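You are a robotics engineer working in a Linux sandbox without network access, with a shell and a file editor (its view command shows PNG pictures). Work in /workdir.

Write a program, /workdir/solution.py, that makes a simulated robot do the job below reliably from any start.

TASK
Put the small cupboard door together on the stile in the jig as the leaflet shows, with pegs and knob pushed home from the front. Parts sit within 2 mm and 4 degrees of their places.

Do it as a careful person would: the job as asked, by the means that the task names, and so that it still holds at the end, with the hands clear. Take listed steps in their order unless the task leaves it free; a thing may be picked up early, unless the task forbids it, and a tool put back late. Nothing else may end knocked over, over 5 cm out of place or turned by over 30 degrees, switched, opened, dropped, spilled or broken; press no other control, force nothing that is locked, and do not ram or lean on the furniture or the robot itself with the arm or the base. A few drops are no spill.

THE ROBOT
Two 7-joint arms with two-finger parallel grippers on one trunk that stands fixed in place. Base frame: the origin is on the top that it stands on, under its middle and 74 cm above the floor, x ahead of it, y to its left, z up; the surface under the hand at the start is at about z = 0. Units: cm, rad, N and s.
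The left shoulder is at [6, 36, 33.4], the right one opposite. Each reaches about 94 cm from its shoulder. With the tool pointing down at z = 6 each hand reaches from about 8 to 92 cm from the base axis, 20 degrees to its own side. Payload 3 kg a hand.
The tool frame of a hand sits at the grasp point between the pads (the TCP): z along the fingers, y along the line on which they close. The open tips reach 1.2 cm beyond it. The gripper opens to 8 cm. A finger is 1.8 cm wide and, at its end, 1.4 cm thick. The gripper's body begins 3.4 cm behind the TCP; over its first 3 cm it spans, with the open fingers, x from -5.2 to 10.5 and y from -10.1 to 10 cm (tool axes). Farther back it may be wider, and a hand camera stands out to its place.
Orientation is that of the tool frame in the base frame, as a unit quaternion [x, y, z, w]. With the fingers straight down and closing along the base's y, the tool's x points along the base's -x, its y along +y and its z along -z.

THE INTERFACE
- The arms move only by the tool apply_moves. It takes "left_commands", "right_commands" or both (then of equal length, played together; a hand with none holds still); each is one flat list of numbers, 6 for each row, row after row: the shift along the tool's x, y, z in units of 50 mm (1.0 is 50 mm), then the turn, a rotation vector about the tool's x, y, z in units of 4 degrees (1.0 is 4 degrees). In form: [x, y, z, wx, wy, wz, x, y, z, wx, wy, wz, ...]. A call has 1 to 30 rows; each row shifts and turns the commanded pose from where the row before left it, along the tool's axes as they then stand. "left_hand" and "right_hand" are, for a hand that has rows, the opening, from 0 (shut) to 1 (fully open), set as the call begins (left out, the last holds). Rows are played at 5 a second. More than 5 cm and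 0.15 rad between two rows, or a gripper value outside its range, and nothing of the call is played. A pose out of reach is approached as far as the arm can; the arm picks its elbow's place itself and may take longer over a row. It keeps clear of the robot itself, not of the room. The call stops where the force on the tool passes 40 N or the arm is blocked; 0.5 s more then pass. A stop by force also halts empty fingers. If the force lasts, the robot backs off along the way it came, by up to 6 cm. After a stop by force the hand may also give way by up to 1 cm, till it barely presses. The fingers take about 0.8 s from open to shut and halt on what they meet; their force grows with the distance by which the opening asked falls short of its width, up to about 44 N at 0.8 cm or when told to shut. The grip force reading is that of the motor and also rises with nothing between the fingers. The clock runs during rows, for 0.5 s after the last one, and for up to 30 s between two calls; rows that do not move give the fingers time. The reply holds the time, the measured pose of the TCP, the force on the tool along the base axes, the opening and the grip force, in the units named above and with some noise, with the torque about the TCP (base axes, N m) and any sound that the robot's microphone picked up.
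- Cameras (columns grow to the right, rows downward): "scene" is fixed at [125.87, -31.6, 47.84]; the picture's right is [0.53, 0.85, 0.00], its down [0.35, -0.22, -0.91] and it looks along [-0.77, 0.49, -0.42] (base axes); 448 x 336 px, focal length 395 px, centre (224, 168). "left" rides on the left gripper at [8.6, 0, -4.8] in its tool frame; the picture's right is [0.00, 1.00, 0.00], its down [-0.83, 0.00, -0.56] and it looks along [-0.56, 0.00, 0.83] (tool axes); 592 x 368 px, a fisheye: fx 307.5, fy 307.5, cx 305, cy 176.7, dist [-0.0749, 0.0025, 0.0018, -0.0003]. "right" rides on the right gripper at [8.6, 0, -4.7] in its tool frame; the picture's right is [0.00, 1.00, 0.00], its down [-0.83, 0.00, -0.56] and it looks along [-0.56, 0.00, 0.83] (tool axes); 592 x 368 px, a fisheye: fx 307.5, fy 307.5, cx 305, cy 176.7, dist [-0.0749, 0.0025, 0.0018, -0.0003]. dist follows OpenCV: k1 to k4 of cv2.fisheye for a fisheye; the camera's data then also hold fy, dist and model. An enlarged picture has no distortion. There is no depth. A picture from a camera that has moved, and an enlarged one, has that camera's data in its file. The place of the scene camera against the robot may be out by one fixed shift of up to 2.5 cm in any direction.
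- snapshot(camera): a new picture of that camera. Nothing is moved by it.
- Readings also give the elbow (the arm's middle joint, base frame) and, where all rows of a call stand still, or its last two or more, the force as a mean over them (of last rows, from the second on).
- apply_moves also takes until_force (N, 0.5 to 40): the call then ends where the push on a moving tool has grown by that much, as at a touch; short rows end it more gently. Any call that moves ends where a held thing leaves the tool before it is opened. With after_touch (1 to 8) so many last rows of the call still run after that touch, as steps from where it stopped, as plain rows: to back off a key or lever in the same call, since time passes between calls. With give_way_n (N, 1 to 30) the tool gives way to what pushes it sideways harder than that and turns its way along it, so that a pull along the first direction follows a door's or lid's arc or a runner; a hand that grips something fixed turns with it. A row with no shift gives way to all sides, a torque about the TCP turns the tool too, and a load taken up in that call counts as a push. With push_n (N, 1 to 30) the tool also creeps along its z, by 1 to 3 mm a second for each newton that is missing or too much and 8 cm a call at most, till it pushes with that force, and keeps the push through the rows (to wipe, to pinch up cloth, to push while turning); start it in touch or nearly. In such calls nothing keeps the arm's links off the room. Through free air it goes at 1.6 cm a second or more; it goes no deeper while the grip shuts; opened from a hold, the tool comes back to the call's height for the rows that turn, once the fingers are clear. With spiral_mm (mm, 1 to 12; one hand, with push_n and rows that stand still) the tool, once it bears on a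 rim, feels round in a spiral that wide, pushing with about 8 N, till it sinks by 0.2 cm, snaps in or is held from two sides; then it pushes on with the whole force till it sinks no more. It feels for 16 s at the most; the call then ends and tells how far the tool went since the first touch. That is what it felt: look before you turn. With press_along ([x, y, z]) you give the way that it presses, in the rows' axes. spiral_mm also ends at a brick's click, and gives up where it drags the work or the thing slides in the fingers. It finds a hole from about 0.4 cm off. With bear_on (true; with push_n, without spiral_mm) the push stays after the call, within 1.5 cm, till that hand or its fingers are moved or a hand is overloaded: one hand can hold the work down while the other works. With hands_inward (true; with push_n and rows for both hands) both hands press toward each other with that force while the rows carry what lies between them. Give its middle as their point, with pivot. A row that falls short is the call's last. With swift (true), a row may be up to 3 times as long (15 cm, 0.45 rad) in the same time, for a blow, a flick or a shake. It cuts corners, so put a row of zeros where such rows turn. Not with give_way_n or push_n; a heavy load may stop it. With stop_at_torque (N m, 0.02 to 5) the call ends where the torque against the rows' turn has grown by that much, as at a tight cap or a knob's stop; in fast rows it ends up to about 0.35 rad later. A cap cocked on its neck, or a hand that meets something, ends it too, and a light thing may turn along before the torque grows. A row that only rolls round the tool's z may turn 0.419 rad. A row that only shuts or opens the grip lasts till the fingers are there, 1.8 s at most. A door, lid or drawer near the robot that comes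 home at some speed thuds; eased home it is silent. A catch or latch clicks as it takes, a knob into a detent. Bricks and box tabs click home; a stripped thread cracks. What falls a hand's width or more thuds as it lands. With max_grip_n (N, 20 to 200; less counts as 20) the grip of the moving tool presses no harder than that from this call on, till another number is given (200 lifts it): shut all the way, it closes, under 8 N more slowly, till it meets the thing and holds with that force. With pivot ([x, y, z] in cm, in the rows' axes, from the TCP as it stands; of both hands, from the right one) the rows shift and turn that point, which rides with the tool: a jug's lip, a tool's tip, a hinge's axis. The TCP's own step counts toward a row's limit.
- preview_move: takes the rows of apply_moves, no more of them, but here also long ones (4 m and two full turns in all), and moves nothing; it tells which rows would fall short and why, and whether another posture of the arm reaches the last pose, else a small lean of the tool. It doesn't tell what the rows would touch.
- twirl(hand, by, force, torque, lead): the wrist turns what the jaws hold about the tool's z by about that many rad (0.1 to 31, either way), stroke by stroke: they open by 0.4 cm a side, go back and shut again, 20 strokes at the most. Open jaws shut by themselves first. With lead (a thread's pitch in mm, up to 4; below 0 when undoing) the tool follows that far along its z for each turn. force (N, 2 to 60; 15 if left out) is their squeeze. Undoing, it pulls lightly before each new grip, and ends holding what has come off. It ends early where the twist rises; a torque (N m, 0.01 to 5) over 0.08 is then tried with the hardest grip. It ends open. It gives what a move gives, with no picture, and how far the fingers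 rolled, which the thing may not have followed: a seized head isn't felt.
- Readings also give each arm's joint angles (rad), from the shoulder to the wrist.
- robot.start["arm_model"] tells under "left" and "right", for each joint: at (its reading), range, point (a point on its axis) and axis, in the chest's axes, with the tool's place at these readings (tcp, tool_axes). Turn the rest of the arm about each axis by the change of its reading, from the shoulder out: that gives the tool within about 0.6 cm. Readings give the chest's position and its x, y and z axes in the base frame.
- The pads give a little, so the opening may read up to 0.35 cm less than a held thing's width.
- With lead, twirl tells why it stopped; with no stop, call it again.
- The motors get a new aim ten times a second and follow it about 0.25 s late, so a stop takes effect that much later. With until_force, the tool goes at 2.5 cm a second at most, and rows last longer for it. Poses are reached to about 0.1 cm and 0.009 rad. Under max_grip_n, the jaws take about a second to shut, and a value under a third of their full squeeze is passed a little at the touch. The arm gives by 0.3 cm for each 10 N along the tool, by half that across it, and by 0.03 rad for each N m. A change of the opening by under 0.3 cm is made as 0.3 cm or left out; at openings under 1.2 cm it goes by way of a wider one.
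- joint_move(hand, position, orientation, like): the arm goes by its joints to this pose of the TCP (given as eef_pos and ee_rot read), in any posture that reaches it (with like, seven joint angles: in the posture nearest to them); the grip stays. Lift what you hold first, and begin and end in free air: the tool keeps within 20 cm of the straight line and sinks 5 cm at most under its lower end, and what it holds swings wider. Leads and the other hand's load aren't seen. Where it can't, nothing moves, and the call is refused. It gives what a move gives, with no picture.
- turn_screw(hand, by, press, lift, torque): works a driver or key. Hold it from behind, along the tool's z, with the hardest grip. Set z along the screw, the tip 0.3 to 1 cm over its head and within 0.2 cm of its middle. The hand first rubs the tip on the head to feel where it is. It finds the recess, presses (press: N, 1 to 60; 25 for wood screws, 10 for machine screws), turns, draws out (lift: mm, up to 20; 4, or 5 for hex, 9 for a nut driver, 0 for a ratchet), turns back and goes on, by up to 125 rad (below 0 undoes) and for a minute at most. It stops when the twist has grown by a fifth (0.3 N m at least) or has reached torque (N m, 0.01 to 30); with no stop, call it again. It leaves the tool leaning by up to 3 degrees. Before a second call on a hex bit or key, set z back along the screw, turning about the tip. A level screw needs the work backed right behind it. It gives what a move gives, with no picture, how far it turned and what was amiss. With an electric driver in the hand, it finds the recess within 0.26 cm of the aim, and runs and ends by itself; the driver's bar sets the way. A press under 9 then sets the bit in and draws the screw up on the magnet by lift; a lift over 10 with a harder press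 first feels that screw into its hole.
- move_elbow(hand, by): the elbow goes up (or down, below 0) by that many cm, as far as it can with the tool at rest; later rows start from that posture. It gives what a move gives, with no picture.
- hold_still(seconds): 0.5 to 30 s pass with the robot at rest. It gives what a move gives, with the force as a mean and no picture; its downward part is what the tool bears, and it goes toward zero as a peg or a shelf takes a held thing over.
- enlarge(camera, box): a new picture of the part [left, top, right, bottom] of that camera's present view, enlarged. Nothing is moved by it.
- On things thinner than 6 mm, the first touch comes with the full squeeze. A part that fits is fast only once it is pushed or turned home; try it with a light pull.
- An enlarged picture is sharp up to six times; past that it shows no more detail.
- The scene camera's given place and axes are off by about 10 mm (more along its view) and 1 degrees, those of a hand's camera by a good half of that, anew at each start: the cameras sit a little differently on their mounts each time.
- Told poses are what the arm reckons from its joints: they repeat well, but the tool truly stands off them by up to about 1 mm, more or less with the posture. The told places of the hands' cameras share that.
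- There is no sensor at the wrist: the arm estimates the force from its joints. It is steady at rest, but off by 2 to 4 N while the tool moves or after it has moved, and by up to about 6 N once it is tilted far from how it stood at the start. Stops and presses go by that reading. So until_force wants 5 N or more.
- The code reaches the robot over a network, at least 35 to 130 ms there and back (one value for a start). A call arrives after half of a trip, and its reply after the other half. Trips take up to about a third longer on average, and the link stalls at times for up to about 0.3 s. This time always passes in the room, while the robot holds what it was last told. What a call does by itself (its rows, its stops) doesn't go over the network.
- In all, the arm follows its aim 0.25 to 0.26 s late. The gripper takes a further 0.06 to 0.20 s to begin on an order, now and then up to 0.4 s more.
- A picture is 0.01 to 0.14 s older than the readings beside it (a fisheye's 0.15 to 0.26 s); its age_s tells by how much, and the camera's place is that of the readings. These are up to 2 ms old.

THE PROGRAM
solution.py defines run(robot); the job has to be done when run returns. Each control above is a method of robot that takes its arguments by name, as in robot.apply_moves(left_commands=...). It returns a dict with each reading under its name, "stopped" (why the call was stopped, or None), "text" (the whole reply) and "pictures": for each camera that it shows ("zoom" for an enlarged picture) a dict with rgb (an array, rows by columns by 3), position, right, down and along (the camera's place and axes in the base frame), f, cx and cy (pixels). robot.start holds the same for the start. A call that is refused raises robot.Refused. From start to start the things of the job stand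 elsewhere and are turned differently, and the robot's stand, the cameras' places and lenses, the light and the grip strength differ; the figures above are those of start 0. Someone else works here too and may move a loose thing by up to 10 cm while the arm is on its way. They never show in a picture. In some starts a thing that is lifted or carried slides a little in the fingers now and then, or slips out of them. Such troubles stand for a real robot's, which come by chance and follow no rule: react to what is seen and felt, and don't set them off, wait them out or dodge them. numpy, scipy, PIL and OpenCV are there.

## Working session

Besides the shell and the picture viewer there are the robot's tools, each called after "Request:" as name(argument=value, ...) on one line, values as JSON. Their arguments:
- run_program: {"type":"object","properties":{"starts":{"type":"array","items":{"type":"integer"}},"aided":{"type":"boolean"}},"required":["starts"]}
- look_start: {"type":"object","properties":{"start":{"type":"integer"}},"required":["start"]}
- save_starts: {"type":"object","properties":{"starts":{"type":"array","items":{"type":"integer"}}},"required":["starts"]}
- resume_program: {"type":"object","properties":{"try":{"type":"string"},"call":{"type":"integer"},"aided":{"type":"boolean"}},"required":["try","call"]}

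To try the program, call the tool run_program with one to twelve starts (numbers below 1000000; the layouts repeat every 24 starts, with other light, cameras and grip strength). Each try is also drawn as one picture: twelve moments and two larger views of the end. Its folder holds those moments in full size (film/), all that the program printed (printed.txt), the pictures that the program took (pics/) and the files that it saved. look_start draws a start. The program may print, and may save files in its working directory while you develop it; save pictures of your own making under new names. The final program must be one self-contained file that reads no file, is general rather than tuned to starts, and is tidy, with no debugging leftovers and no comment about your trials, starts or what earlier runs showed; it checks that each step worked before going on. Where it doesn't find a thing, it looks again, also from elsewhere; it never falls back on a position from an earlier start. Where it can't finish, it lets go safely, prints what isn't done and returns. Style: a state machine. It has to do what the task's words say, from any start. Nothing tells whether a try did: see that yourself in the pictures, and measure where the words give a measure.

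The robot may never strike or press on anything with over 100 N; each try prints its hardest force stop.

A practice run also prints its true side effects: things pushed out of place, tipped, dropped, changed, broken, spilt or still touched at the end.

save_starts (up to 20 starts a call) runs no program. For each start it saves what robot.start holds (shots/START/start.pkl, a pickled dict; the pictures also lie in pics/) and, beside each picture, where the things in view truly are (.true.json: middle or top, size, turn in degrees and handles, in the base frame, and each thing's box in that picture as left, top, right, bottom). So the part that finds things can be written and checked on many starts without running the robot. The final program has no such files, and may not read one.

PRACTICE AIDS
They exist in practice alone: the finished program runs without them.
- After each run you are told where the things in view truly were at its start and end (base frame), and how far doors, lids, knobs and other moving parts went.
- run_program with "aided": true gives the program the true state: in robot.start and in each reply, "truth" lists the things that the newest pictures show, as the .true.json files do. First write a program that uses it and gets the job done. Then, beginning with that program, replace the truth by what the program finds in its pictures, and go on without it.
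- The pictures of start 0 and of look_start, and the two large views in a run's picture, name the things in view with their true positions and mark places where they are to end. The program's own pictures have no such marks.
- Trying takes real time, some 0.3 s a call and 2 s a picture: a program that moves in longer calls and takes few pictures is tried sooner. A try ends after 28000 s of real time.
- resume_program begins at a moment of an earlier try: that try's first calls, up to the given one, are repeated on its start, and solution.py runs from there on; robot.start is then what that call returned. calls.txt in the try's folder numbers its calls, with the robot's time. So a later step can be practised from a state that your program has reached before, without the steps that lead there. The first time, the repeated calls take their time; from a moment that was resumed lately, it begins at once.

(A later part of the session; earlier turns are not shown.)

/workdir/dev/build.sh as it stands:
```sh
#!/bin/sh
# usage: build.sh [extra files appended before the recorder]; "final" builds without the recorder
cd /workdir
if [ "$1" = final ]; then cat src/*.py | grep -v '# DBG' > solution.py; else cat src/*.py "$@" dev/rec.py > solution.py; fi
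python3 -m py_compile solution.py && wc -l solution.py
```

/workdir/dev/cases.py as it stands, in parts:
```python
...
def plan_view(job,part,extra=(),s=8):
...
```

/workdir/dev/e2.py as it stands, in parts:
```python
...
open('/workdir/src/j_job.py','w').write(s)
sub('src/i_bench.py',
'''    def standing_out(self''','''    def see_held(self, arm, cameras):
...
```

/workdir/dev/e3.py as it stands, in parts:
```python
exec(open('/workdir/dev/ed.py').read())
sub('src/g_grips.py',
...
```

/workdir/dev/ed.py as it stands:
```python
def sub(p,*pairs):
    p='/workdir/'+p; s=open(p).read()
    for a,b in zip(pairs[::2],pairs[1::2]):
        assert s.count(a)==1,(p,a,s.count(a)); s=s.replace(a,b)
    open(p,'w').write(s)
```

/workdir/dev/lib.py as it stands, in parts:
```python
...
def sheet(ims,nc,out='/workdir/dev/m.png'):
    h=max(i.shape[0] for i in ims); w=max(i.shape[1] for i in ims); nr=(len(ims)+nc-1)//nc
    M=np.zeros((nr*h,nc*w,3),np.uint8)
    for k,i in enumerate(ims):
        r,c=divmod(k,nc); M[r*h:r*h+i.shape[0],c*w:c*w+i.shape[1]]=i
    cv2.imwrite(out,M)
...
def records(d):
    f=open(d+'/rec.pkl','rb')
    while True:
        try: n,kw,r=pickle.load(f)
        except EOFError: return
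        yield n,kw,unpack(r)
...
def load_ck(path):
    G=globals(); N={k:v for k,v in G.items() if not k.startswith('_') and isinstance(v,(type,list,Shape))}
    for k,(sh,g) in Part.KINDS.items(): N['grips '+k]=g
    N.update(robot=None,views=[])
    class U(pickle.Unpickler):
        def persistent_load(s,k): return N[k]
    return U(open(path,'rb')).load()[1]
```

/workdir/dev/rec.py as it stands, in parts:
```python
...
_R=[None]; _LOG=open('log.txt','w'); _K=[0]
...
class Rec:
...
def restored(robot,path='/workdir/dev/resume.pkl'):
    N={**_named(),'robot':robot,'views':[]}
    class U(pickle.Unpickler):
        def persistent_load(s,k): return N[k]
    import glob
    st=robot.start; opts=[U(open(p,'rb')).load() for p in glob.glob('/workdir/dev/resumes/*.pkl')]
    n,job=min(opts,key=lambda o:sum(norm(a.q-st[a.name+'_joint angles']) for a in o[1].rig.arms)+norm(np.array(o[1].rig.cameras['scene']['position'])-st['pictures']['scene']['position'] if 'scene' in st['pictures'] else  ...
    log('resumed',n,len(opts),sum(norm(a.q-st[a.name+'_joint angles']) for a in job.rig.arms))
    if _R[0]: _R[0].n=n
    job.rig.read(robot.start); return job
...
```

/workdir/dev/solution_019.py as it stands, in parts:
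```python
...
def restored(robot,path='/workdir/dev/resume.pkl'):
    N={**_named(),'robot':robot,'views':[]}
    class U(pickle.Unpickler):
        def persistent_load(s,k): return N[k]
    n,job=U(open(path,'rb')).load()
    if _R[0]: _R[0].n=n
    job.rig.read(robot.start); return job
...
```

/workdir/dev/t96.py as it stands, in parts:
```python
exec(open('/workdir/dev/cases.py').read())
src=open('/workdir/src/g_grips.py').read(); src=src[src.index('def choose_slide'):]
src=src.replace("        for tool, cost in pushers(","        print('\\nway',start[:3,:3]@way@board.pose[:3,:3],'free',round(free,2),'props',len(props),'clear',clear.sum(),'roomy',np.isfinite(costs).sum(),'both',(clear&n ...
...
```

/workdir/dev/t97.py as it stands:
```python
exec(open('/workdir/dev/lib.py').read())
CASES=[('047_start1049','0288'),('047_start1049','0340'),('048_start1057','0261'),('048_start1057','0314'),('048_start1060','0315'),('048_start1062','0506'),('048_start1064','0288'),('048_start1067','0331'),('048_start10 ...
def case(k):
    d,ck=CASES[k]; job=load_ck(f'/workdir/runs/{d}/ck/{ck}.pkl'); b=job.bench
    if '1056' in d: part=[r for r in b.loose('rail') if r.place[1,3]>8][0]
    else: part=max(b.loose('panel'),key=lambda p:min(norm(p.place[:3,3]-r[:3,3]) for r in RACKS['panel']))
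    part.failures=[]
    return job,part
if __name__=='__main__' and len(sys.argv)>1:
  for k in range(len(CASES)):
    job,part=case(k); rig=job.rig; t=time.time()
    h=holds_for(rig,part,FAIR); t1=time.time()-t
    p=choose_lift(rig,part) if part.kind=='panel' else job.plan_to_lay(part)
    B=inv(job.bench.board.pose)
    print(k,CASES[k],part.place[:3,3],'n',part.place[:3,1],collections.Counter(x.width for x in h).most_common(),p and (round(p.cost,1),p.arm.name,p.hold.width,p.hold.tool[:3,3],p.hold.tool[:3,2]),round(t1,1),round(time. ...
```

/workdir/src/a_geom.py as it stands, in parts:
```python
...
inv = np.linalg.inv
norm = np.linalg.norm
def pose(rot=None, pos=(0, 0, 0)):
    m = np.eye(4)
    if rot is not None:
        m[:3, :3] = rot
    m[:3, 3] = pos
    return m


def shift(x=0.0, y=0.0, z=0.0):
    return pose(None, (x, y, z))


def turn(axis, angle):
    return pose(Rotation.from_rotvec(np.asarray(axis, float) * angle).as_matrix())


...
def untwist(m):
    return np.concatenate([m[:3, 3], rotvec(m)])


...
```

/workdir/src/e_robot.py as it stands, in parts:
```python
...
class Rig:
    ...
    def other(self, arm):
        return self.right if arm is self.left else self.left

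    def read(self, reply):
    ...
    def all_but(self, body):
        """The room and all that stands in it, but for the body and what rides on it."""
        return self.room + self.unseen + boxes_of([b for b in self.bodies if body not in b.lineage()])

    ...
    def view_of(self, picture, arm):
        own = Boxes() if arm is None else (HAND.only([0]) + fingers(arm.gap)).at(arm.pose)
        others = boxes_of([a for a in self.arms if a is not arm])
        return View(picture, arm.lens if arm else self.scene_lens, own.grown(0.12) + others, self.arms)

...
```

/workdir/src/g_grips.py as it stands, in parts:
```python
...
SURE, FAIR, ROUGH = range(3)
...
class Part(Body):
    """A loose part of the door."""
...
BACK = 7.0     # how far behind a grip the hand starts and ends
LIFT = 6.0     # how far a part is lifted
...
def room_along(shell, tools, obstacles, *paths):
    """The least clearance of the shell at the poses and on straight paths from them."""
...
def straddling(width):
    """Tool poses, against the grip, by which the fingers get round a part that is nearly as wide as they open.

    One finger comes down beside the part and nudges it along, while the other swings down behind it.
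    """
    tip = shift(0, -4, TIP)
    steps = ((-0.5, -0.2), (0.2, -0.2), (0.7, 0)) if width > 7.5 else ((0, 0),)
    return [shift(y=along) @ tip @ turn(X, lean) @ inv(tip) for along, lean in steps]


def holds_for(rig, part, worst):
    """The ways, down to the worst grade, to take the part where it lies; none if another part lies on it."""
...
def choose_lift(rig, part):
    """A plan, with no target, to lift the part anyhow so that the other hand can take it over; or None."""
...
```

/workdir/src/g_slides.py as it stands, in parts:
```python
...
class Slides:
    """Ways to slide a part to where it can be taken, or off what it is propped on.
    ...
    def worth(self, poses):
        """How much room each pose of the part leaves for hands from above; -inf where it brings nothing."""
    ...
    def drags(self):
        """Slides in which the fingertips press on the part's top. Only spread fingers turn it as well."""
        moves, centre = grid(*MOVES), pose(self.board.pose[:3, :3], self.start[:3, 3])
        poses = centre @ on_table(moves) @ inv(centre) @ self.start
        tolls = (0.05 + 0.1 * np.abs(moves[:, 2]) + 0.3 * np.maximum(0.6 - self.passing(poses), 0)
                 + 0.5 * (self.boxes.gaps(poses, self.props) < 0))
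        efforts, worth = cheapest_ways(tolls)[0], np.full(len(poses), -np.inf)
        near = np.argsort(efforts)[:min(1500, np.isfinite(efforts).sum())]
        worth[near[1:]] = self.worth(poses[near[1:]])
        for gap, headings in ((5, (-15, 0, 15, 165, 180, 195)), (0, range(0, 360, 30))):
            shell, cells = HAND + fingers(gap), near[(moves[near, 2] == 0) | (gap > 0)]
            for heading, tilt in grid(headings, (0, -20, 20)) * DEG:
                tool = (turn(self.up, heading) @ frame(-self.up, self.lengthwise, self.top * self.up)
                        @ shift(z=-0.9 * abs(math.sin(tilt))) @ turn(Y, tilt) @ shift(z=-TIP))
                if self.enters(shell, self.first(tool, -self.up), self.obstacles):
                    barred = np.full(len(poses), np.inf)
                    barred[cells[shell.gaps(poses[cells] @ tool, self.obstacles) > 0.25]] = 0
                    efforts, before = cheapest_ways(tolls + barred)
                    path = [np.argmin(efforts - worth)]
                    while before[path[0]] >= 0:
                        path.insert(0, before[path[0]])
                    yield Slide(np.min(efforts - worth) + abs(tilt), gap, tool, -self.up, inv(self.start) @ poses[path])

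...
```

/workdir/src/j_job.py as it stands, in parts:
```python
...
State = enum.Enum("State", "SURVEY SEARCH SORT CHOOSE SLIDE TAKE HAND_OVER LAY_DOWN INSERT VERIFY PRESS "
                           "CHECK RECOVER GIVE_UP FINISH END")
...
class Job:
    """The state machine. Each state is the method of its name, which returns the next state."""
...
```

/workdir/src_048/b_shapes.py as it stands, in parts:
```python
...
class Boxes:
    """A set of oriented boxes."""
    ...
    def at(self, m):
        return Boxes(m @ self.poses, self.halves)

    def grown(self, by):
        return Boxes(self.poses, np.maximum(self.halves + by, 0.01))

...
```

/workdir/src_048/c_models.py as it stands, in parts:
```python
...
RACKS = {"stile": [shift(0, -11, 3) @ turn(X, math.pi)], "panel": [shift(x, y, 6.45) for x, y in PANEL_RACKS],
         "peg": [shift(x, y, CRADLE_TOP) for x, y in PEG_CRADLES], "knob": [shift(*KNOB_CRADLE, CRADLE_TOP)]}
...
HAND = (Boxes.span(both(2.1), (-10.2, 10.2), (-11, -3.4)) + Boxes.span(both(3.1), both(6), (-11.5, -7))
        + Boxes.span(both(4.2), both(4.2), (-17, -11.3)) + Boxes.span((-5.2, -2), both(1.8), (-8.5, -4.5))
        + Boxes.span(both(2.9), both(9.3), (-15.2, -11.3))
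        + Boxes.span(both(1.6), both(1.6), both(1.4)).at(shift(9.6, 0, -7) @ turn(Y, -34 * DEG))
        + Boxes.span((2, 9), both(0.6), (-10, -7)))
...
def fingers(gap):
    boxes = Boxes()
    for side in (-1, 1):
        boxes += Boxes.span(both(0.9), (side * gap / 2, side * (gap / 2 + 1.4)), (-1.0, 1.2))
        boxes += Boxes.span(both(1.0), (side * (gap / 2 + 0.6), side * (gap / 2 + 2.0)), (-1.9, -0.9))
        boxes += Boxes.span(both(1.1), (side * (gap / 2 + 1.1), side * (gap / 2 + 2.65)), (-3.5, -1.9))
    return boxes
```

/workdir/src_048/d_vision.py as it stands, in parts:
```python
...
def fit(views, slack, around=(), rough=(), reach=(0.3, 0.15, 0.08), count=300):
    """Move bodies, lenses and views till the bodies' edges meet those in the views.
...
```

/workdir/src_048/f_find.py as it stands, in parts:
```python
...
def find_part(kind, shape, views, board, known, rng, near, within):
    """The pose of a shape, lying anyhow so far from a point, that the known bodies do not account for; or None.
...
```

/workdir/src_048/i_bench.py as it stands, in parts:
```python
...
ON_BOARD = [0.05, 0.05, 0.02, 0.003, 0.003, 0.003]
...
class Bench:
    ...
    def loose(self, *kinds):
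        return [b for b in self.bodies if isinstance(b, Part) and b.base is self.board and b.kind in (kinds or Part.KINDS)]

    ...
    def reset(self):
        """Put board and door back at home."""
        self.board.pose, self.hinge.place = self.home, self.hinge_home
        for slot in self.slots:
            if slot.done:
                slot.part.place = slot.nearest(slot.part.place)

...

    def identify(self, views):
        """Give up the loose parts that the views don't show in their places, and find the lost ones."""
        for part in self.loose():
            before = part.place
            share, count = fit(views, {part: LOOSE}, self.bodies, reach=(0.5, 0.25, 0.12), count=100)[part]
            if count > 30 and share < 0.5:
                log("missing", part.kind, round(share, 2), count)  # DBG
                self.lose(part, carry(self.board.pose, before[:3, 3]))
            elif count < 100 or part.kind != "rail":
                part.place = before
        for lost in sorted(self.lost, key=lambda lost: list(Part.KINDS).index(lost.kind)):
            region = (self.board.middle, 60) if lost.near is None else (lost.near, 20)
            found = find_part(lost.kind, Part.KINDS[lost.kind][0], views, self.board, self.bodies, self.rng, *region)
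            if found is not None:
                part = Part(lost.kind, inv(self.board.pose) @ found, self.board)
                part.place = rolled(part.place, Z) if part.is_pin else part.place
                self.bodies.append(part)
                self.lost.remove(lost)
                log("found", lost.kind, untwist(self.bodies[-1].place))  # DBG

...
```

```bash
cd /workdir; grep -v 'seek\|find\|align\|track' runs/052_*/log.txt | cut -c1-210 | head -50
```

```text
[0 t0] resumed 288 7 0.013111328169931985
[289 t0] --- SLIDE
[289 t0] ===== slide right 0 [-0. -0. -1.] [21.936 -1.319  3.134  0.72   1.545  1.225] [17.721 -2.893  3.096  0.72   1.545  1.225] [-0.008 -0.135 -0.991]
[298 t638] --- SEARCH
[325 t688] missing stile 0.03 556
[325 t688] missing peg 0.01 198
[325 t688] missing peg 0.03 209
[325 t688] missing peg 0.07 232
[325 t688] missing peg 0.15 225
[325 t688] missing knob 0.07 300
[356 t764] scene 0.24 0.24 0.25 0.25 0.25 0.23 0.27 0.24 0.25 0.26 0.28 0.25 0.25 0.26 0.22 0.24 0.22 0.24 0.26 0.17 0.26 0.17 0.28 0.2 0.23 0.16 0.26 0.23 0.18 0.21 0.16 0.23 0.23 0.23 0.24 0.21 0.22 0.19 0.17
[356 t764] [ 2.434  0.893 -1.712  0.    -0.025  0.019] [ 0.719 -1.757  1.334 -0.024 -0.017  0.02 ] [-0.348 -2.776 -2.432  0.005  0.035 -0.029] 0.01 0.04 0.04 0.02 0.11 0.08 0.03 0.06 0.0 0.0
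[356 t764] board board:0.13/1892 hinge:0.37/906 rail:0.21/730 rail:0.19/1169 rail:0.23/642 panel:0.38/337
[356 t764] !!! trouble in SEARCH a panel is not to be found
[356 t764] --- RECOVER
[357 t792] --- SURVEY
[387 t840] scene 0.37 0.7 0.5 0.7 0.34 0.45 0.49 0.37 0.7 0.38 0.41 0.7 0.3 0.42 0.38 0.37 0.7 0.27 0.45 0.27 0.44 0.39 0.38 0.26 0.37 0.29 0.41 0.7 0.3 0.32 0.39 0.32 0.53 0.34 0.28 0.29 0.34 0.38 0.38 0.27 0.
[387 t840] [ 0.132 -0.086 -0.216  0.002 -0.011  0.011] [ 0.076  0.056  0.536 -0.003 -0.006 -0.006] [-0.707  0.981  0.596 -0.009  0.012 -0.008] 0.02 0.02 0.02 0.02 0.02 0.02 0.01 0.03 0.0 0.0
[387 t840] board board:0.79/1821 hinge:0.80/1069 rail:0.73/812 rail:0.76/1061 rail:0.73/844 panel:0.39/278
[388 t840] --- SEARCH
[411 t905] found panel [17.786  3.257  3.523 -0.496  1.974  1.983]
[441 t986] scene 0.74 0.74 0.46 0.74 0.46 0.44 0.5 0.49 0.74 0.37 0.38 0.74 0.3 0.43 0.5 0.43 0.74 0.32 0.44 0.24 0.44 0.38 0.41 0.29 0.37 0.29 0.37 0.74 0.29 0.35 0.36 0.35 0.47 0.32 0.29 0.27 0.31 0.42 0.38 0
[441 t986] [ 0.153 -0.116 -0.219  0.    -0.011  0.011] [ 0.165 -0.074  0.618 -0.006 -0.01  -0.008] [-0.819  0.958  0.627 -0.009  0.013 -0.009] 0.03 0.04 0.03 0.03 0.01 0.03 0.02 0.01 0.0 0.0
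[441 t986] board board:0.90/2000 hinge:0.83/1211 panel:0.78/324 rail:0.73/966 rail:0.73/1036 rail:0.74/1032 panel:0.27/419
[441 t986] found stile [ -0.003 -11.01    3.022  -0.001   3.141   0.   ]
[441 t986] !!! trouble in SEARCH a peg is not to be found
[441 t986] --- RECOVER
[443 t1018] --- SEARCH
[497 t1134] scene 0.75 0.75 0.49 0.75 0.46 0.76 0.49 0.49 0.75 0.38 0.41 0.75 0.32 0.39 0.49 0.38 0.75 0.29 0.38 0.27 0.37 0.37 0.43 0.3 0.38 0.34 0.35 0.75 0.29 0.31 0.36 0.35 0.53 0.29 0.29 0.28 0.33 0.49 0.3
[497 t1134] [ 0.144 -0.112 -0.187  0.001 -0.011  0.011] [ 0.163 -0.088  0.616 -0.006 -0.01  -0.008] [-0.804  1.029  0.699 -0.008  0.013 -0.009] 0.02 0.04 0.03 0.02 0.02 0.03 0.02 0.02 0.0 0.0
[497 t1134] board board:0.90/2000 hinge:0.83/1198 panel:0.77/328 stile:0.97/1392 rail:0.73/950 rail:0.74/1031 rail:0.73/1047 panel:0.26/405
[497 t1134] !!! trouble in SEARCH a peg is not to be found
[497 t1134] --- RECOVER
[499 t1166] --- SEARCH
[549 t1266] scene 0.76 0.76 0.52 0.76 0.45 0.76 0.5 0.47 0.76 0.39 0.4 0.76 0.28 0.38 0.49 0.37 0.76 0.31 0.37 0.25 0.4 0.39 0.39 0.24 0.35 0.3 0.36 0.76 0.3 0.3 0.39 0.34 0.5 0.3 0.25 0.28 0.29 0.5 0.32 0.3 0.
[549 t1266] [ 0.143 -0.128 -0.199  0.001 -0.011  0.011] [ 0.162 -0.077  0.603 -0.006 -0.01  -0.008] [-0.822  1.011  0.719 -0.008  0.013 -0.009] 0.03 0.04 0.03 0.03 0.02 0.02 0.02 0.02 0.0 0.0
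[549 t1266] board board:0.90/2000 hinge:0.83/1211 panel:0.78/319 stile:0.97/1390 rail:0.75/934 rail:0.74/1063 rail:0.74/1060 panel:0.26/405
[549 t1266] !!! trouble in SEARCH a peg is not to be found
[549 t1266] --- RECOVER
[551 t1298] --- SEARCH
[604 t1400] scene 0.76 0.77 0.51 0.77 0.45 0.77 0.52 0.45 0.77 0.4 0.4 0.77 0.28 0.38 0.5 0.38 0.76 0.3 0.38 0.27 0.4 0.37 0.4 0.27 0.4 0.31 0.35 0.76 0.28 0.29 0.39 0.36 0.48 0.3 0.28 0.28 0.33 0.45 0.35 0.3 0
[604 t1400] [ 0.145 -0.118 -0.191  0.    -0.011  0.011] [ 0.174 -0.098  0.615 -0.006 -0.01  -0.008] [-0.843  1.024  0.717 -0.008  0.013 -0.009] 0.03 0.04 0.02 0.02 0.02 0.03 0.02 0.01 0.0 0.0
[604 t1400] board board:0.90/2000 hinge:0.82/1220 panel:0.73/328 stile:0.96/1391 rail:0.74/940 rail:0.76/1079 rail:0.73/1053 panel:0.26/405
[604 t1400] !!! trouble in SEARCH a peg is not to be found
[604 t1400] --- RECOVER
[606 t1432] --- SEARCH
[660 t1550] scene 0.77 0.76 0.52 0.77 0.45 0.77 0.53 0.49 0.77 0.4 0.4 0.77 0.28 0.39 0.48 0.42 0.76 0.31 0.41 0.25 0.4 0.39 0.37 0.26 0.39 0.3 0.36 0.76 0.28 0.29 0.4 0.36 0.48 0.3 0.26 0.26 0.31 0.34 0.35 0.2
[660 t1550] [ 0.131 -0.126 -0.212  0.    -0.011  0.011] [ 0.173 -0.088  0.595 -0.006 -0.01  -0.008] [-0.841  1.022  0.724 -0.008  0.013 -0.008] 0.02 0.04 0.02 0.02 0.01 0.02 0.02 0.01 0.0 0.0
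[660 t1550] board board:0.90/2000 hinge:0.83/1214 panel:0.75/332 stile:0.97/1391 rail:0.74/952 rail:0.74/1078 rail:0.73/1053 panel:0.27/413
[660 t1550] !!! trouble in SEARCH a peg is not to be found
```

```bash
cd /workdir; export OMP_NUM_THREADS=1; python3 - <<'E'
s=open('dev/rec.py').read()
i=s.index("    import glob\n"); j=s.index("    if _R[0]: _R[0].n=n")
s=s[:i]+"    n,job=U(open(path,'rb')).load()\n"+s[j:]
open('dev/rec.py','w').write(s)
exec(open('dev/ed.py').read())
sub('src/i_bench.py',
"""            found = find_part(lost.kind, Part.KINDS[lost.kind][0], views, self.board, self.bodies, self.rng, *region)
""","""            found = self.in_rack(lost.kind, views)
            if found is None:
                found = find_part(lost.kind, Part.KINDS[lost.kind][0], views, self.board, self.bodies, self.rng, *region)
""",
"""    def identify(self, views):""",'''    def in_rack(self, kind, views):
        """The pose of a part of the kind that the views show in a rack which was taken to be empty; or None."""
        for place in RACKS.get(kind, ()):
            if all(norm(place[:3, 3] - other.place[:3, 3]) > 2.5 for other in self.loose(kind)):
                part = Part(kind, place, self.board)
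                share, count = fit(views, {part: ON_BOARD}, self.bodies + [part], reach=(0.25, 0.12), count=100)[part]
                if share > 0.7 and count > 30:
                    return part.pose
        return None

    def identify(self, views):''')
E
cat > dev/stop.py <<'E'


import time as _t
_T0=_t.time()
_drive=Job.drive_home
def drive_home(self,arm,left):
    r=_drive(self,arm,left)
    return State.END
Job.drive_home=drive_home
def _limited(f):
    def g(self):
        return State.END if _t.time()-_T0>200 else f(self)
    return g
for _n in ("choose","recover","search","survey"): setattr(Job,_n,_limited(getattr(Job,_n)))
E
cat > dev/t100.py <<'E'
exec(open('/workdir/dev/lib.py').read())
# in_rack on survey views: full racks vs. emptied ones
for d in ('048_start1060',):
    job=load_ck(f'/workdir/runs/{d}/ck/0315.pkl'); rig,b=job.rig,job.bench; b.reset()
    arms={"left": rig.left, "right": rig.right, "scene": None}; vs=[]
    for n,(name,kw,r) in enumerate(records(f'/workdir/runs/{d}')):
        if n>315: break
        if isinstance(r,str): continue
        rig.read(r)
        if name=='enlarge' and n>285: vs.append(rig.view_of(r['pictures']['zoom'],arms[kw['camera']]))
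    print(len(vs))
    for kind in ('peg','knob','stile','panel'):
        for p in b.loose(kind): b.bodies.remove(p)
        for place in RACKS[kind]:
            part=Part(kind,place,b.board); print(kind,fit(vs[:7], {part: ON_BOARD}, b.bodies + [part], reach=(0.25, 0.12), count=100)[part])
        m=b.in_rack(kind,vs[:7]); print('  ->',None if m is None else untwist(inv(b.board.pose)@m))
E
timeout 100 python3 dev/t100.py; dev/build.sh dev/stop.py; cp runs/048_start1067/ck/0331.pkl dev/resume.pkl
```

```text
10
peg (0.8461538461538461, 13)
peg (0.75, 12)
peg (1.0, 7)
peg (0.0, 0)
  -> None
knob (0.75, 8)
  -> None
stile (0.9633333333333334, 600)
  -> [ -0.024 -10.996   3.03   -3.141   0.      0.   ]
panel (0.08333333333333333, 24)
panel (0.32432432432432434, 37)
  -> None
3076 solution.py
```

Request:
resume_program(try="048_start1067", call=331, aided=true)

```text
start 1067: the program ran to its end; ended at 677 s after 38 calls; force stops 0; side effects: none; picture: runs/053_start1067/film.png
truly, at the start (base frame, cm): knob stile middle [61.9, 29.3, 3.0], turned 135.0 degrees; end rail middle [47.7, 12.2, 2.4], turned -125.0 degrees; middle rail middle [74.5, 9.9, 8.3], turned 167.0 degrees; end rail middle [68.4, 16.9, 2.4], turned 55.0 degrees; cherry door panel middle [33.6, 36.4, 6.5], turned 135.0 degrees; cherry door panel middle [28.3, 31.1, 6.5], turned 135.0 degrees; walnut peg middle [48.9, 42.5, 3.2], turned 135.0 degrees; walnut peg middle [45.7, 45.7, 3.2], turned 135.0 degrees; walnut peg middle [42.5, 48.9, 3.2], turned 135.0 degrees; walnut peg middle [39.4, 52.1, 3.2], turned 135.0 degrees; walnut door knob middle [39.8, 42.6, 3.2], turned 135.0 degrees; hinge stile middle [50.6, 18.0, 6.0], turned 135.0 degrees; door board middle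 [54.1, 21.6, 3.6], turned 135.0 degrees; cupboard door leaflet middle [26.7, 1.9, 13.3], turned 129.0 degrees
truly, at the end (base frame, cm): knob stile middle [61.9, 29.3, 3.0], turned 135.0 degrees; end rail middle [57.6, 11.0, 12.1], turned 135.0 degrees; middle rail middle [50.6, 18.0, 12.1], turned 135.0 degrees; end rail middle [43.5, 25.1, 12.1], turned -45.0 degrees; cherry door panel middle [39.2, 31.9, 3.4], turned 137.0 degrees; cherry door panel middle [54.1, 14.5, 12.1], turned 135.0 degrees; walnut peg middle [48.9, 42.6, 3.2], turned 136.0 degrees; walnut peg middle [45.7, 45.7, 3.2], turned 136.0 degrees; walnut peg middle [42.5, 48.9, 3.2], turned 136.0 degrees; walnut peg middle [39.3, 52.1, 3.2], turned 136.0 degrees; walnut door knob middle [39.8, 42.6, 3.2], turned 135.0 degrees; hinge stile middle [50.6, 18.1, 6.0], turned 135.0 degrees; door board middle [54.1, 21.6, 3.6], turned 135.0 degrees; cupboard door leaflet middle [26.7, 1.9, 13.3], turned 129.0 degrees
real 92 cpu 11
```

```bash
cd /workdir; grep -v 'seek\|find\|align\|track' runs/053_*/log.txt | cut -c1-210 | head -40
```

```text
[332 t0] ===== panel right 0.7 True x [-0.985  0.001 -0.174] z [ 0.174 -0.003 -0.985] at [-5.009  5.024 15.129]
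[337 t627]    [refused] joint_move it found no way there; nothing moved
[339 t630]    [refused] joint_move it found no way there; nothing moved
[346 t641] shut 1.23 1.3 [0.1 0.2 0.5] 35.8
[353 t656] helper [  5.122 -19.036   1.682]
[356 t656] measure panel 0.84 door 0.87 hand [-0.126  0.004  0.05  -0.009  0.001  0.015] 0
[360 t660] measure panel 0.82 door 0.79 hand [-0.108  0.005  0.157 -0.009 -0.005  0.016] 3
[362 t664] pushed 10 left 9.941 [0.139 1.412 1.702] [-0.017 -0.026  0.   ]
[364 t673] pushed 10 left -0.019 [1.133 0.423 2.699] [-0.035 -0.086  0.   ]
[367 t673] measure panel 0.9 door 0.9 hand [-0.146  0.066  0.106 -0.04   0.006  0.022] 0
[367 t673] entered -0.05 0.18 0.035
[368 t676] aim? right [ 0.037 -0.17  -0.004 -0.004 -0.002  0.001]
[369 t677] aim? right [-0.005 -0.193  0.021 -0.004 -0.002  0.001]
```

```bash
cd /workdir; cp runs/048_start1067/ck/0377.pkl dev/resume.pkl
```

```text
(no output)
```

Request:
resume_program(try="048_start1067", call=377, aided=true)

```text
start 1067: the program ran to its end; ended at 783 s after 40 calls; force stops 0; side effects: none; picture: runs/054_start1067/film.png
truly, at the start (base frame, cm): knob stile middle [61.9, 29.3, 3.0], turned 135.0 degrees; end rail middle [47.7, 12.2, 2.4], turned -125.0 degrees; middle rail middle [74.5, 9.9, 8.3], turned 167.0 degrees; end rail middle [68.4, 16.9, 2.4], turned 55.0 degrees; cherry door panel middle [33.6, 36.4, 6.5], turned 135.0 degrees; cherry door panel middle [28.3, 31.1, 6.5], turned 135.0 degrees; walnut peg middle [48.9, 42.5, 3.2], turned 135.0 degrees; walnut peg middle [45.7, 45.7, 3.2], turned 135.0 degrees; walnut peg middle [42.5, 48.9, 3.2], turned 135.0 degrees; walnut peg middle [39.4, 52.1, 3.2], turned 135.0 degrees; walnut door knob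 middle [39.8, 42.6, 3.2], turned 135.0 degrees; hinge stile middle [50.6, 18.0, 6.0], turned 135.0 degrees; door board middle [54.1, 21.6, 3.6], turned 135.0 degrees; cupboard door leaflet middle [26.7, 1.9, 13.3], turned 129.0 degrees
truly, at the end (base frame, cm): knob stile middle [61.9, 29.3, 3.0], turned 135.0 degrees; end rail middle [57.6, 11.0, 12.1], turned 135.0 degrees; middle rail middle [50.5, 18.1, 12.1], turned 135.0 degrees; end rail middle [43.5, 25.1, 12.1], turned -45.0 degrees; cherry door panel middle [43.0, 35.2, 2.1], turned 112.0 degrees; cherry door panel middle [54.0, 14.6, 12.1], turned 135.0 degrees; walnut peg middle [48.9, 42.6, 3.2], turned 136.0 degrees; walnut peg middle [45.7, 45.7, 3.2], turned 136.0 degrees; walnut peg middle [42.5, 48.9, 3.2], turned 136.0 degrees; walnut peg middle [39.3, 52.1, 3.2], turned 136.0 degrees; walnut door knob middle [39.8, 42.6, 3.2], turned 135.0 degrees; door board middle [54.1, 21.6, 3.6], turned 135.0 degrees; hinge stile middle [50.6, 18.1, 6.0], turned 135.0 degrees; cupboard door leaflet middle [26.7, 1.9, 13.3], turned 129.0 degrees; folded orange t-shirt middle [44.4, -51.8, 3.1], turned -44.0 degrees
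real 134 cpu 45
```

```bash
cd /workdir; grep -v 'seek\|find\|align\|track' runs/054_*/log.txt | cut -c1-210 | head -40
```

```text
[378 t0] --- SLIDE
[378 t0] ===== slide left 0 [-0.  1. -0.] [18.242  3.088  3.672  0.333  1.927 -1.86 ] [16.149 -4.353  2.013  0.333  1.927 -1.86 ] [ 0.301  0.465 -0.833]
[379 t707] aim? left [ -6.954  31.394 -28.001  -0.255  -1.445   1.907]
[386 t723] slid [-4.  -3.2  6.7] (np.float64(0.2565838879530734), np.float64(0.006450166904972413))
[387 t724] aim? left [-0.087  0.002  0.171  0.002  0.001  0.001]
[388 t725] aim? left [-0.064  0.069  0.145  0.002  0.001  0.001]
[390 t725] result [-2.556 -0.077 -2.511 -0.002  0.407  0.011]
[391 t725] --- SLIDE
[391 t725] ===== slide left 5 [-0.  1. -0.] [16.987 -1.344  2.126 -0.381 -2.028  2.024] [15.737 -3.844  2.114 -0.175 -2.146  2.143] [-0.337 -0.002 -0.942]
[392 t739] aim? left [-0.07   0.047  0.143  0.002  0.001  0.001]
[400 t756] slid [-2.8  1.2  8.6] (np.float64(0.22937165040100027), np.float64(0.007244058214033483))
[401 t758] aim? left [-0.032 -0.057  0.246 -0.003 -0.003 -0.   ]
[402 t759] aim? left [ 0.016 -0.069  0.258 -0.003 -0.003 -0.   ]
[404 t759] result [-1.167 -0.051 -0.955  0.001  0.162  0.005]
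[405 t759] --- SLIDE
[405 t759] ===== slide left 0 [-0. -0. -1.] [17.239 -3.18   2.096 -0.338 -2.052  2.048] [17.388 -1.633  2.098 -0.41  -2.007  2.003] [ 0.    -0.004 -1.   ]
[406 t771] aim? left [-0.068 -0.089  0.257 -0.012  0.001  0.003]
[413 t780] slid [-0.9 -0.3  0.6] (np.float64(0.046356905701150926), np.float64(0.00472742395241461))
[417 t783] result [-0.219 -0.089  0.209  0.002  0.01   0.003]
```

```bash
cd /workdir; export OMP_NUM_THREADS=1; ls runs/054_*/ck; cat > dev/t101.py <<'E'
exec(open('/workdir/dev/cases.py').read())
for ck in sorted(glob.glob('/workdir/runs/054_*/ck/*'))[1:]:
    job=load_ck(ck); rig,b=job.rig,job.bench; part=b.loose('panel')[0]; t=time.time()
    S=Slides(rig,b.board,part); h=holds_for(rig,part,FAIR); t1=time.time()-t
    print(ck[-8:],untwist(part.place),'holds',collections.Counter(x.width for x in h).most_common(),'worth',S.worth(S.start[None]),'lift',choose_lift(rig,part) is not None,round(t1,1))
    g=part.grips[2]; picks=part.pose@g.tools; up=picks[:,2,2]<-0.5
    shell = sum(((HAND.grown(0.25) + fingers(8)).at(m) for m in straddling(7.9)[::2]), Boxes())
    print(room_along(shell,picks[up],rig.all_but(part),-BACK*picks[up,:3,2],LIFT*Z).round(2))
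    p=part.place; part.pose=S.start; print(' levelled holds',len(holds_for(rig,part,FAIR))); part.place=p
sheet([plan_view(job,part)],1)
E
timeout 200 python3 dev/t101.py
```

```text
0377.pkl
0390.pkl
0404.pkl
0417.pkl
0390.pkl [16.987 -1.344  2.126 -0.381 -2.028  2.024] holds [] worth [1.2] lift False 1.9
[-2.2  -1.85 -3.16 -2.64 -3.2  -3.86 -3.86 -2.6  -2.6  -2.03 -2.29 -2.11 -2.34 -2.21 -1.39 -2.16 -1.78 -1.4  -2.4  -2.71 -3.15 -4.05 -4.05 -2.71
 -3.02 -3.17 -3.28 -2.22 -1.18 -0.43  0.04  0.09  0.01  0.08 -0.39 -2.77 -2.78 -3.67 -4.37 -4.15 -4.15 -2.22 -2.01  0.11 -0.51  0.09  0.    0.07
 -0.01 -1.33 -1.38 -3.46 -4.55 -3.31]
 levelled holds 0
0404.pkl [17.239 -3.18   2.096 -0.338 -2.052  2.048] holds [] worth [1.561] lift False 2.1
[-2.22 -1.31 -0.93 -1.05 -1.56 -2.36 -2.6  -3.65 -4.37 -3.12 -3.18 -3.36 -3.61 -2.22  0.07 -1.31  0.03  0.06 -0.2  -0.94 -1.1  -3.13 -4.1  -3.64
 -4.42 -3.3  -3.68 -2.23 -2.15  0.08 -0.3   0.05 -0.01  0.04 -0.02 -0.68 -0.75 -2.77 -3.93 -3.57 -3.7  -1.75 -1.46  0.03 -0.28  0.05 -0.01  0.04
 -0.02  0.05 -0.01 -2.65 -2.44 -4.93]
 levelled holds 0
0417.pkl [17.412 -1.885  2.143 -0.42  -2.001  2.   ] holds [(7.9, 1)] worth [1.2] lift True 1.9
[-2.17 -1.64 -3.03 -2.8  -3.17 -3.49 -3.79 -2.55 -2.61 -2.07 -2.37 -2.16 -2.46 -2.18 -1.02 -2.27 -1.66 -1.36 -2.27 -2.59 -3.33 -3.49 -4.   -2.66
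 -2.99 -3.22 -3.5  -2.19 -1.37 -0.2   0.06  0.11  0.03  0.1  -0.31 -2.59 -2.96 -3.49 -4.4  -3.49 -4.1  -2.19 -2.06  0.14 -0.48  0.11  0.02  0.1
  0.01 -1.26 -1.49 -2.59 -4.66 -3.3 ]
 levelled holds 0
```

```bash
cd /workdir; export OMP_NUM_THREADS=1; python3 - <<'E'
exec(open('dev/ed.py').read())
sub('src/g_grips.py',
"""    steps = ((-0.5, -0.2), (0.2, -0.2), (0.7, 0)) if width > 7.5 else ((0, 0),)
    return [shift(y=along) @ tip @ turn(X, lean) @ inv(tip) for along, lean in steps]
""","""    steps = ((-0.5, 0.22, -0.2), (0.2, 0.22, -0.2), (0.7, 0, 0)) if width > 7.5 else ((0, 0, 0),)
    return [shift(0, along, -back) @ tip @ turn(X, lean) @ inv(tip) for along, back, lean in steps]
""")
sub('src/g_slides.py',"np.min(efforts - worth) + abs(tilt)","np.min(efforts - worth) + 4 * abs(tilt)")
E
timeout 100 python3 dev/t101.py | grep -v '^ *\[\|^ *-\?[0-9]'; timeout 120 python3 dev/t97.py 1 | cut -c1-220
```

```text
 levelled holds 9
 levelled holds 12
 levelled holds 8
0 ('047_start1049', '0288') [15.347 10.2    4.964] n [-0.168 -0.627 -0.761] [(0.95, 14), (7.9, 10)] (np.float64(2.5), 'right', 0.95, array([-2.5,  0. ,  4. ]), array([ 0.481,  0.138, -0.866])) 1.5 3.8
1 ('047_start1049', '0340') [15.481 12.176  2.19 ] n [-0.006  0.014  1.   ] [(7.9, 3)] (np.float64(7.0), 'right', 7.9, array([ 0.   ,  0.992, -2.   ]), array([ 0.   , -0.966, -0.259])) 1.4 3.0
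2 ('048_start1057', '0261') [15.205  9.18   5.516] n [-0.289 -0.714 -0.638] [(0.95, 50), (7.9, 11)] (np.float64(0.8), 'right', 0.95, array([-3. ,  0. ,  3.6]), array([ 0.643,  0.   , -0.766])) 1.6 5.4
3 ('048_start1057', '0314') [14.314 10.627  4.927] n [-0.241 -0.594 -0.768] [(7.9, 8), (0.95, 7)] (np.float64(2.7), 'right', 0.95, array([-2.5,  0. ,  4. ]), array([ 0.481,  0.138, -0.866])) 1.4 3.3
4 ('048_start1060', '0315') [ 7.02  13.902  2.184] n [-0.017 -0.004  1.   ] [] None 1.2 2.5
5 ('048_start1062', '0506') [21.932  8.748  6.039] n [-0.016 -0.892  0.452] [(0.95, 40)] (np.float64(1.5), 'left', 0.95, array([3. , 0. , 3.6]), array([-0.342,  0.   , -0.94 ])) 1.5 4.6
6 ('048_start1064', '0288') [21.936 -1.319  3.134] n [-0.124  0.311  0.942] [] None 1.9 3.8
7 ('048_start1067', '0331') [18.242  3.088  3.672] n [ 0.463  0.067 -0.884] [] None 1.8 3.6
8 ('048_start1067', '0377') [18.242  3.088  3.672] n [ 0.463  0.067 -0.884] [] None 1.8 3.6
9 ('048_start1056', '0079') [-9.125 10.801  2.442] n [0.    0.002 1.   ] [] None 1.0 2.4
10 ('048_start1056', '0160') [-9.125 10.801  2.442] n [0.    0.002 1.   ] [] None 1.0 2.4
```

```bash
cd /workdir; sed -i 's/_T0>200/_T0>330/' dev/stop.py; dev/build.sh dev/stop.py
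```

```text
3076 solution.py
```

Request:
resume_program(try="048_start1067", call=377, aided=true)

```text
start 1067: the program ran to its end; ended at 887 s after 107 calls; force stops 0; side effects: none; picture: runs/055_start1067/film.png
truly, at the start (base frame, cm): knob stile middle [61.9, 29.3, 3.0], turned 135.0 degrees; end rail middle [47.7, 12.2, 2.4], turned -125.0 degrees; middle rail middle [74.5, 9.9, 8.3], turned 167.0 degrees; end rail middle [68.4, 16.9, 2.4], turned 55.0 degrees; cherry door panel middle [33.6, 36.4, 6.5], turned 135.0 degrees; cherry door panel middle [28.3, 31.1, 6.5], turned 135.0 degrees; walnut peg middle [48.9, 42.5, 3.2], turned 135.0 degrees; walnut peg middle [45.7, 45.7, 3.2], turned 135.0 degrees; walnut peg middle [42.5, 48.9, 3.2], turned 135.0 degrees; walnut peg middle [39.4, 52.1, 3.2], turned 135.0 degrees; walnut door knob middle [39.8, 42.6, 3.2], turned 135.0 degrees; hinge stile middle [50.6, 18.0, 6.0], turned 135.0 degrees; door board middle [54.1, 21.6, 3.6], turned 135.0 degrees; cupboard door leaflet middle [26.7, 1.9, 13.3], turned 129.0 degrees
truly, at the end (base frame, cm): knob stile middle [61.9, 29.3, 3.0], turned 135.0 degrees; end rail middle [57.6, 11.0, 12.1], turned 135.0 degrees; middle rail middle [50.5, 18.1, 12.1], turned 135.0 degrees; end rail middle [43.5, 25.1, 12.1], turned -45.0 degrees; cherry door panel middle [47.0, 21.6, 12.1], turned -45.0 degrees; cherry door panel middle [54.0, 14.6, 12.1], turned 135.0 degrees; walnut peg middle [48.9, 42.6, 3.2], turned 137.0 degrees; walnut peg middle [45.7, 45.7, 3.2], turned 137.0 degrees; walnut peg middle [42.5, 48.9, 3.2], turned 137.0 degrees; walnut peg middle [39.3, 52.1, 3.2], turned 137.0 degrees; walnut door knob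 middle [39.7, 42.6, 3.2], turned 136.0 degrees; hinge stile middle [50.6, 18.1, 6.0], turned 135.0 degrees; door board middle [54.1, 21.6, 3.6], turned 135.0 degrees; cupboard door leaflet middle [26.7, 1.9, 13.3], turned 129.0 degrees
real 265 cpu 60
```

```bash
cd /workdir; grep -v 'seek\|find\|align\|track\|aim?' runs/055_*/log.txt | cut -c1-210 | head -40; cp runs/048_start1056/ck/0079.pkl dev/resume.pkl
```

```text
[378 t0] --- SLIDE
[378 t0] ===== slide left 0 [-0.  1. -0.] [18.242  3.088  3.672  0.333  1.927 -1.86 ] [16.149 -4.353  2.013  0.333  1.927 -1.86 ] [ 0.301  0.465 -0.833]
[386 t725] slid [-3.4 -2.2  6.9] (np.float64(0.6552101051310993), np.float64(0.009564306611095164))
[390 t728] result [-0.  0.  0.  0. -0. -0.]
[391 t728] --- SEARCH
[418 t770] found panel [17.08  -0.136  3.148 -1.266  0.383 -0.508]
[419 t770] --- SLIDE
[419 t770] ===== slide left 5 [0. 1. 0.] [17.08  -0.136  3.148 -1.266  0.383 -0.508] [15.906 -3.778  2.155 -1.334  0.03  -0.232] [-0.064 -0.251 -0.966]
[427 t801] slid [-2.6  3.2 10.6] (np.float64(0.13903852495155575), np.float64(0.008933224695426296))
[431 t804] result [ 0.264 -0.064  2.796 -0.     0.451 -0.003]
[432 t804] ===== panel left 4.1 False x [-0.567 -0.781 -0.263] z [ 0.157  0.211 -0.965] at [14.604 -4.1    3.086]
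[442 t822] shut 7.8 7.9 [ 0.1 -2.3  0.7] 35.4
[444 t824] --- HAND_OVER
[457 t843] shut 1.23 1.3 [-0.3 -2.9  0.3] 35.6
[467 t862] helper [  9.742 -16.787   4.029]
[470 t862] measure panel 0.65 door 0.86 hand [-0.002  0.008  0.148  0.001  0.002  0.005] 0
[474 t866] measure panel 0.64 door 0.82 hand [-0.005  0.024  0.294  0.     0.002  0.009] 3
[476 t871] pushed 10 left 9.919 [ 0.641 -0.633  1.3  ] [ 0.019 -0.018  0.   ]
[478 t879] pushed 10 left 0.009 [-0.853  1.124  9.201] [ 0.059 -0.086  0.   ]
[481 t879] measure panel 0.86 door 0.85 hand [-0.012 -0.11   0.162  0.021  0.003  0.003] 0
[481 t879] entered -0.01 0.24 0.023
```

Request:
resume_program(try="048_start1056", call=79, aided=true)

```text
start 1056: the program ran to its end; ended at 294 s after 66 calls; force stops 0; side effects: none; picture: runs/056_start1056/film.png
truly, at the start (base frame, cm): knob stile middle [58.3, 11.7, 3.0], turned 135.0 degrees; end rail middle [83.5, -5.2, 2.4], turned -178.0 degrees; middle rail middle [78.7, -0.8, 8.3], turned -57.0 degrees; end rail middle [49.4, -10.2, 2.4], turned -151.0 degrees; cherry door panel middle [30.1, 18.7, 6.5], turned 135.0 degrees; cherry door panel middle [24.8, 13.4, 6.5], turned 135.0 degrees; walnut peg middle [45.4, 24.8, 3.2], turned 135.0 degrees; walnut peg middle [42.2, 28.0, 3.2], turned 135.0 degrees; walnut peg middle [39.0, 31.2, 3.2], turned 135.0 degrees; walnut peg middle [35.8, 34.4, 3.2], turned 135.0 degrees; walnut door knob middle [36.2, 24.9, 3.2], turned 135.0 degrees; hinge stile middle [47.0, 0.3, 6.0], turned 135.0 degrees; door board middle [50.6, 3.9, 3.6], turned 135.0 degrees
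truly, at the end (base frame, cm): knob stile middle [58.3, 11.7, 3.0], turned 135.0 degrees; end rail middle [82.2, -10.9, 2.4], turned 150.0 degrees; middle rail middle [47.0, 0.3, 12.1], turned -45.0 degrees; end rail middle [63.9, -4.0, 2.4], turned -105.0 degrees; cherry door panel middle [30.1, 18.7, 6.5], turned 135.0 degrees; cherry door panel middle [24.8, 13.4, 6.5], turned 135.0 degrees; walnut peg middle [45.4, 24.9, 3.2], turned 135.0 degrees; walnut peg middle [42.2, 28.0, 3.2], turned 135.0 degrees; walnut peg middle [39.0, 31.2, 3.2], turned 135.0 degrees; walnut peg middle [35.8, 34.4, 3.2], turned 135.0 degrees; walnut door knob middle [36.2, 24.9, 3.2], turned 135.0 degrees; hinge stile middle [47.0, 0.3, 6.0], turned 135.0 degrees; door board middle [50.6, 3.9, 3.6], turned 135.0 degrees; cupboard door leaflet middle [27.8, -17.7, 13.3], turned 127.0 degrees
real 168 cpu 59
```

```bash
cd /workdir; grep -v 'seek\|find\|align\|track\|aim?' runs/056_*/log.txt | cut -c1-210 | head -40
```

```text
[80 t0] --- SLIDE
[80 t0] ===== slide right 5 [-0. -1.  0.] [-9.125 10.801  2.442  1.324  1.008  1.006] [-15.375   9.551   2.444   1.134   1.319   1.316] [-0.002  0.    -1.   ]
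[90 t205] slid [-2.  -2.4  9.7] (np.float64(0.10320832687191263), np.float64(0.004747465627786734))
[94 t207] result [ 0.031  0.097  0.028 -0.003 -0.001  0.003]
[95 t207] ===== lay rail right 0.7 True x [0.866 0.5   0.   ] z [ 0.  0. -1.] at [-16.732  -5.      3.1  ]
[103 t231] shut 3.14 3.2 [-0.4 -0.8 -0.7] 39.0
[104 t233] --- LAY_DOWN
[109 t237] measure rail 0.82 door 0.95 hand [ 0.03   0.075  0.045  0.001  0.004 -0.007] 0
[116 t245] ===== middle rail right 1.0 True x [-0.     0.966 -0.259] z [ 0.001 -0.259 -0.966] at [-0.029  4.996 15.932]
[124 t266] shut 3.17 3.2 [ 1.1 -0.2  0.3] 39.1
[130 t280] helper [ 12.97  -13.      7.391]
[133 t280] measure rail 0.92 door 0.96 hand [-0.103  0.028 -0.066  0.005  0.007  0.005] 0
[137 t283] measure rail 0.87 door 0.96 hand [-0.063 -0.021 -0.003  0.001 -0.     0.004] 3
[139 t288] pushed 10 left 0.037 [-0.702 -0.354  8.098] [-0.025 -0.03  -0.   ]
[142 t288] measure rail 0.87 door 0.95 hand [ 0.012  0.017 -0.093  0.005 -0.003 -0.   ] 0
[142 t288] entered 0.05 0.07 0.006
```

```bash
cd /workdir; rm -rf src_056; cp -r src src_056; cp runs/048_start1057/ck/0261.pkl dev/resume.pkl; sed -i 's/_T0>330/_T0>280/' dev/stop.py; dev/build.sh dev/stop.py
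```

```text
3076 solution.py
```

Request:
resume_program(try="048_start1057", call=261, aided=true)

```text
start 1057: the program ran to its end; ended at 401 s after 0 calls; force stops 0; side effects: none; picture: runs/057_start1057/film.png
truly, at the start (base frame, cm): knob stile middle [54.8, 8.1, 3.0], turned 135.0 degrees; end rail middle [50.6, -21.2, 2.4], turned -52.0 degrees; middle rail middle [55.6, -27.2, 2.4], turned -109.0 degrees; end rail middle [74.3, -14.1, 2.4], turned -46.0 degrees; cherry door panel middle [26.5, 15.2, 6.5], turned 135.0 degrees; cherry door panel middle [21.2, 9.9, 6.5], turned 135.0 degrees; walnut peg middle [41.8, 21.3, 3.2], turned 135.0 degrees; walnut peg middle [38.6, 24.5, 3.2], turned 135.0 degrees; walnut peg middle [35.5, 27.7, 3.2], turned 135.0 degrees; walnut peg middle [32.3, 30.9, 3.2], turned 135.0 degrees; walnut door knob middle [32.7, 21.4, 3.2], turned 135.0 degrees; hinge stile middle [43.5, -3.2, 6.0], turned 135.0 degrees; door board middle [47.0, 0.3, 3.6], turned 135.0 degrees
truly, at the end (base frame, cm): knob stile middle [54.8, 8.1, 3.0], turned 135.0 degrees; end rail middle [50.6, -10.3, 12.1], turned 135.0 degrees; middle rail middle [43.5, -3.2, 12.1], turned -45.0 degrees; end rail middle [36.5, 3.9, 12.1], turned -45.0 degrees; cherry door panel middle [47.0, -6.8, 12.1], turned 135.0 degrees; cherry door panel middle [29.8, 4.7, 5.4], turned 112.0 degrees; walnut peg middle [41.8, 21.3, 3.2], turned 136.0 degrees; walnut peg middle [38.6, 24.5, 3.2], turned 136.0 degrees; walnut peg middle [35.4, 27.7, 3.2], turned 136.0 degrees; walnut peg middle [32.3, 30.9, 3.2], turned 136.0 degrees; walnut door knob middle [32.7, 21.4, 3.2], turned 135.0 degrees
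real 0 cpu 1
```

```bash
cd /workdir; grep -v 'seek\|find\|align\|track\|aim?' runs/057_*/log.txt | cut -c1-210 | head -40; cat dev/inject2.py
```

```text
# development only: lets parts fall somewhere on the way, to practise the recovery
_CFG = eval(open('/workdir/dev/drops.txt').read())
_travel, _insert, _jobinit = Rig.travel, Job.insert, Job.__init__
_D = {}
def _init(self, robot):
    _jobinit(self, robot)
    import zlib
    r = _D['rng'] = np.random.default_rng(zlib.crc32(robot.start['pictures']['scene']['rgb'].tobytes()))
    for kind, n in dict(rail=3, panel=2, stile=1, peg=4, knob=1).items():
        _D[kind] = [False] * n
        if r.uniform() < _CFG.get(kind, 0): _D[kind][r.integers(n)] = True
Job.__init__ = _init
def _dropping_insert(self):
    _D['due'] = self.tries == 0 and bool(_D.get(self.part.kind)) and _D[self.part.kind].pop(0)
    try: return _insert(self)
    finally: _D['due'] = False
Job.insert = _dropping_insert
def _dropping_travel(self, arm, goal):
    if not (_D.get('due') and arm.load): return _travel(self, arm, goal)
    _D['due'] = False
    nodes = np.vstack([arm.q, self.route(arm, goal, [])])
    s = _D['rng'].uniform(0, 0.9) * (len(nodes) - 1); k = int(s)
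    with contextlib.suppress(NoWay):
        _travel(self, arm, nodes[k] + (s - k) * (nodes[k + 1] - nodes[k]))
    self.jaws(arm, 8)
    self.read(self.robot.hold_still(seconds=1.0))
    self.jaws(arm, 0)
    log("@@@ dropped", arm.load.kind, round(s, 2), arm.middle, arm.gap)
    raise Knock("dropped for practice")
Rig.travel = _dropping_travel
```

```bash
cd /workdir; python3 - <<'E'
s=open('dev/stop.py').read()
s=s.replace("_T0=_t.time()","_T0=[]").replace("        return State.END if _t.time()-_T0>280 else f(self)","        _T0.append(_t.time())\n        return State.END if _t.time()-_T0[0]>230 else f(self)")
open('dev/stop.py','w').write(s)
E
dev/build.sh dev/stop.py
```

```text
3077 solution.py
```

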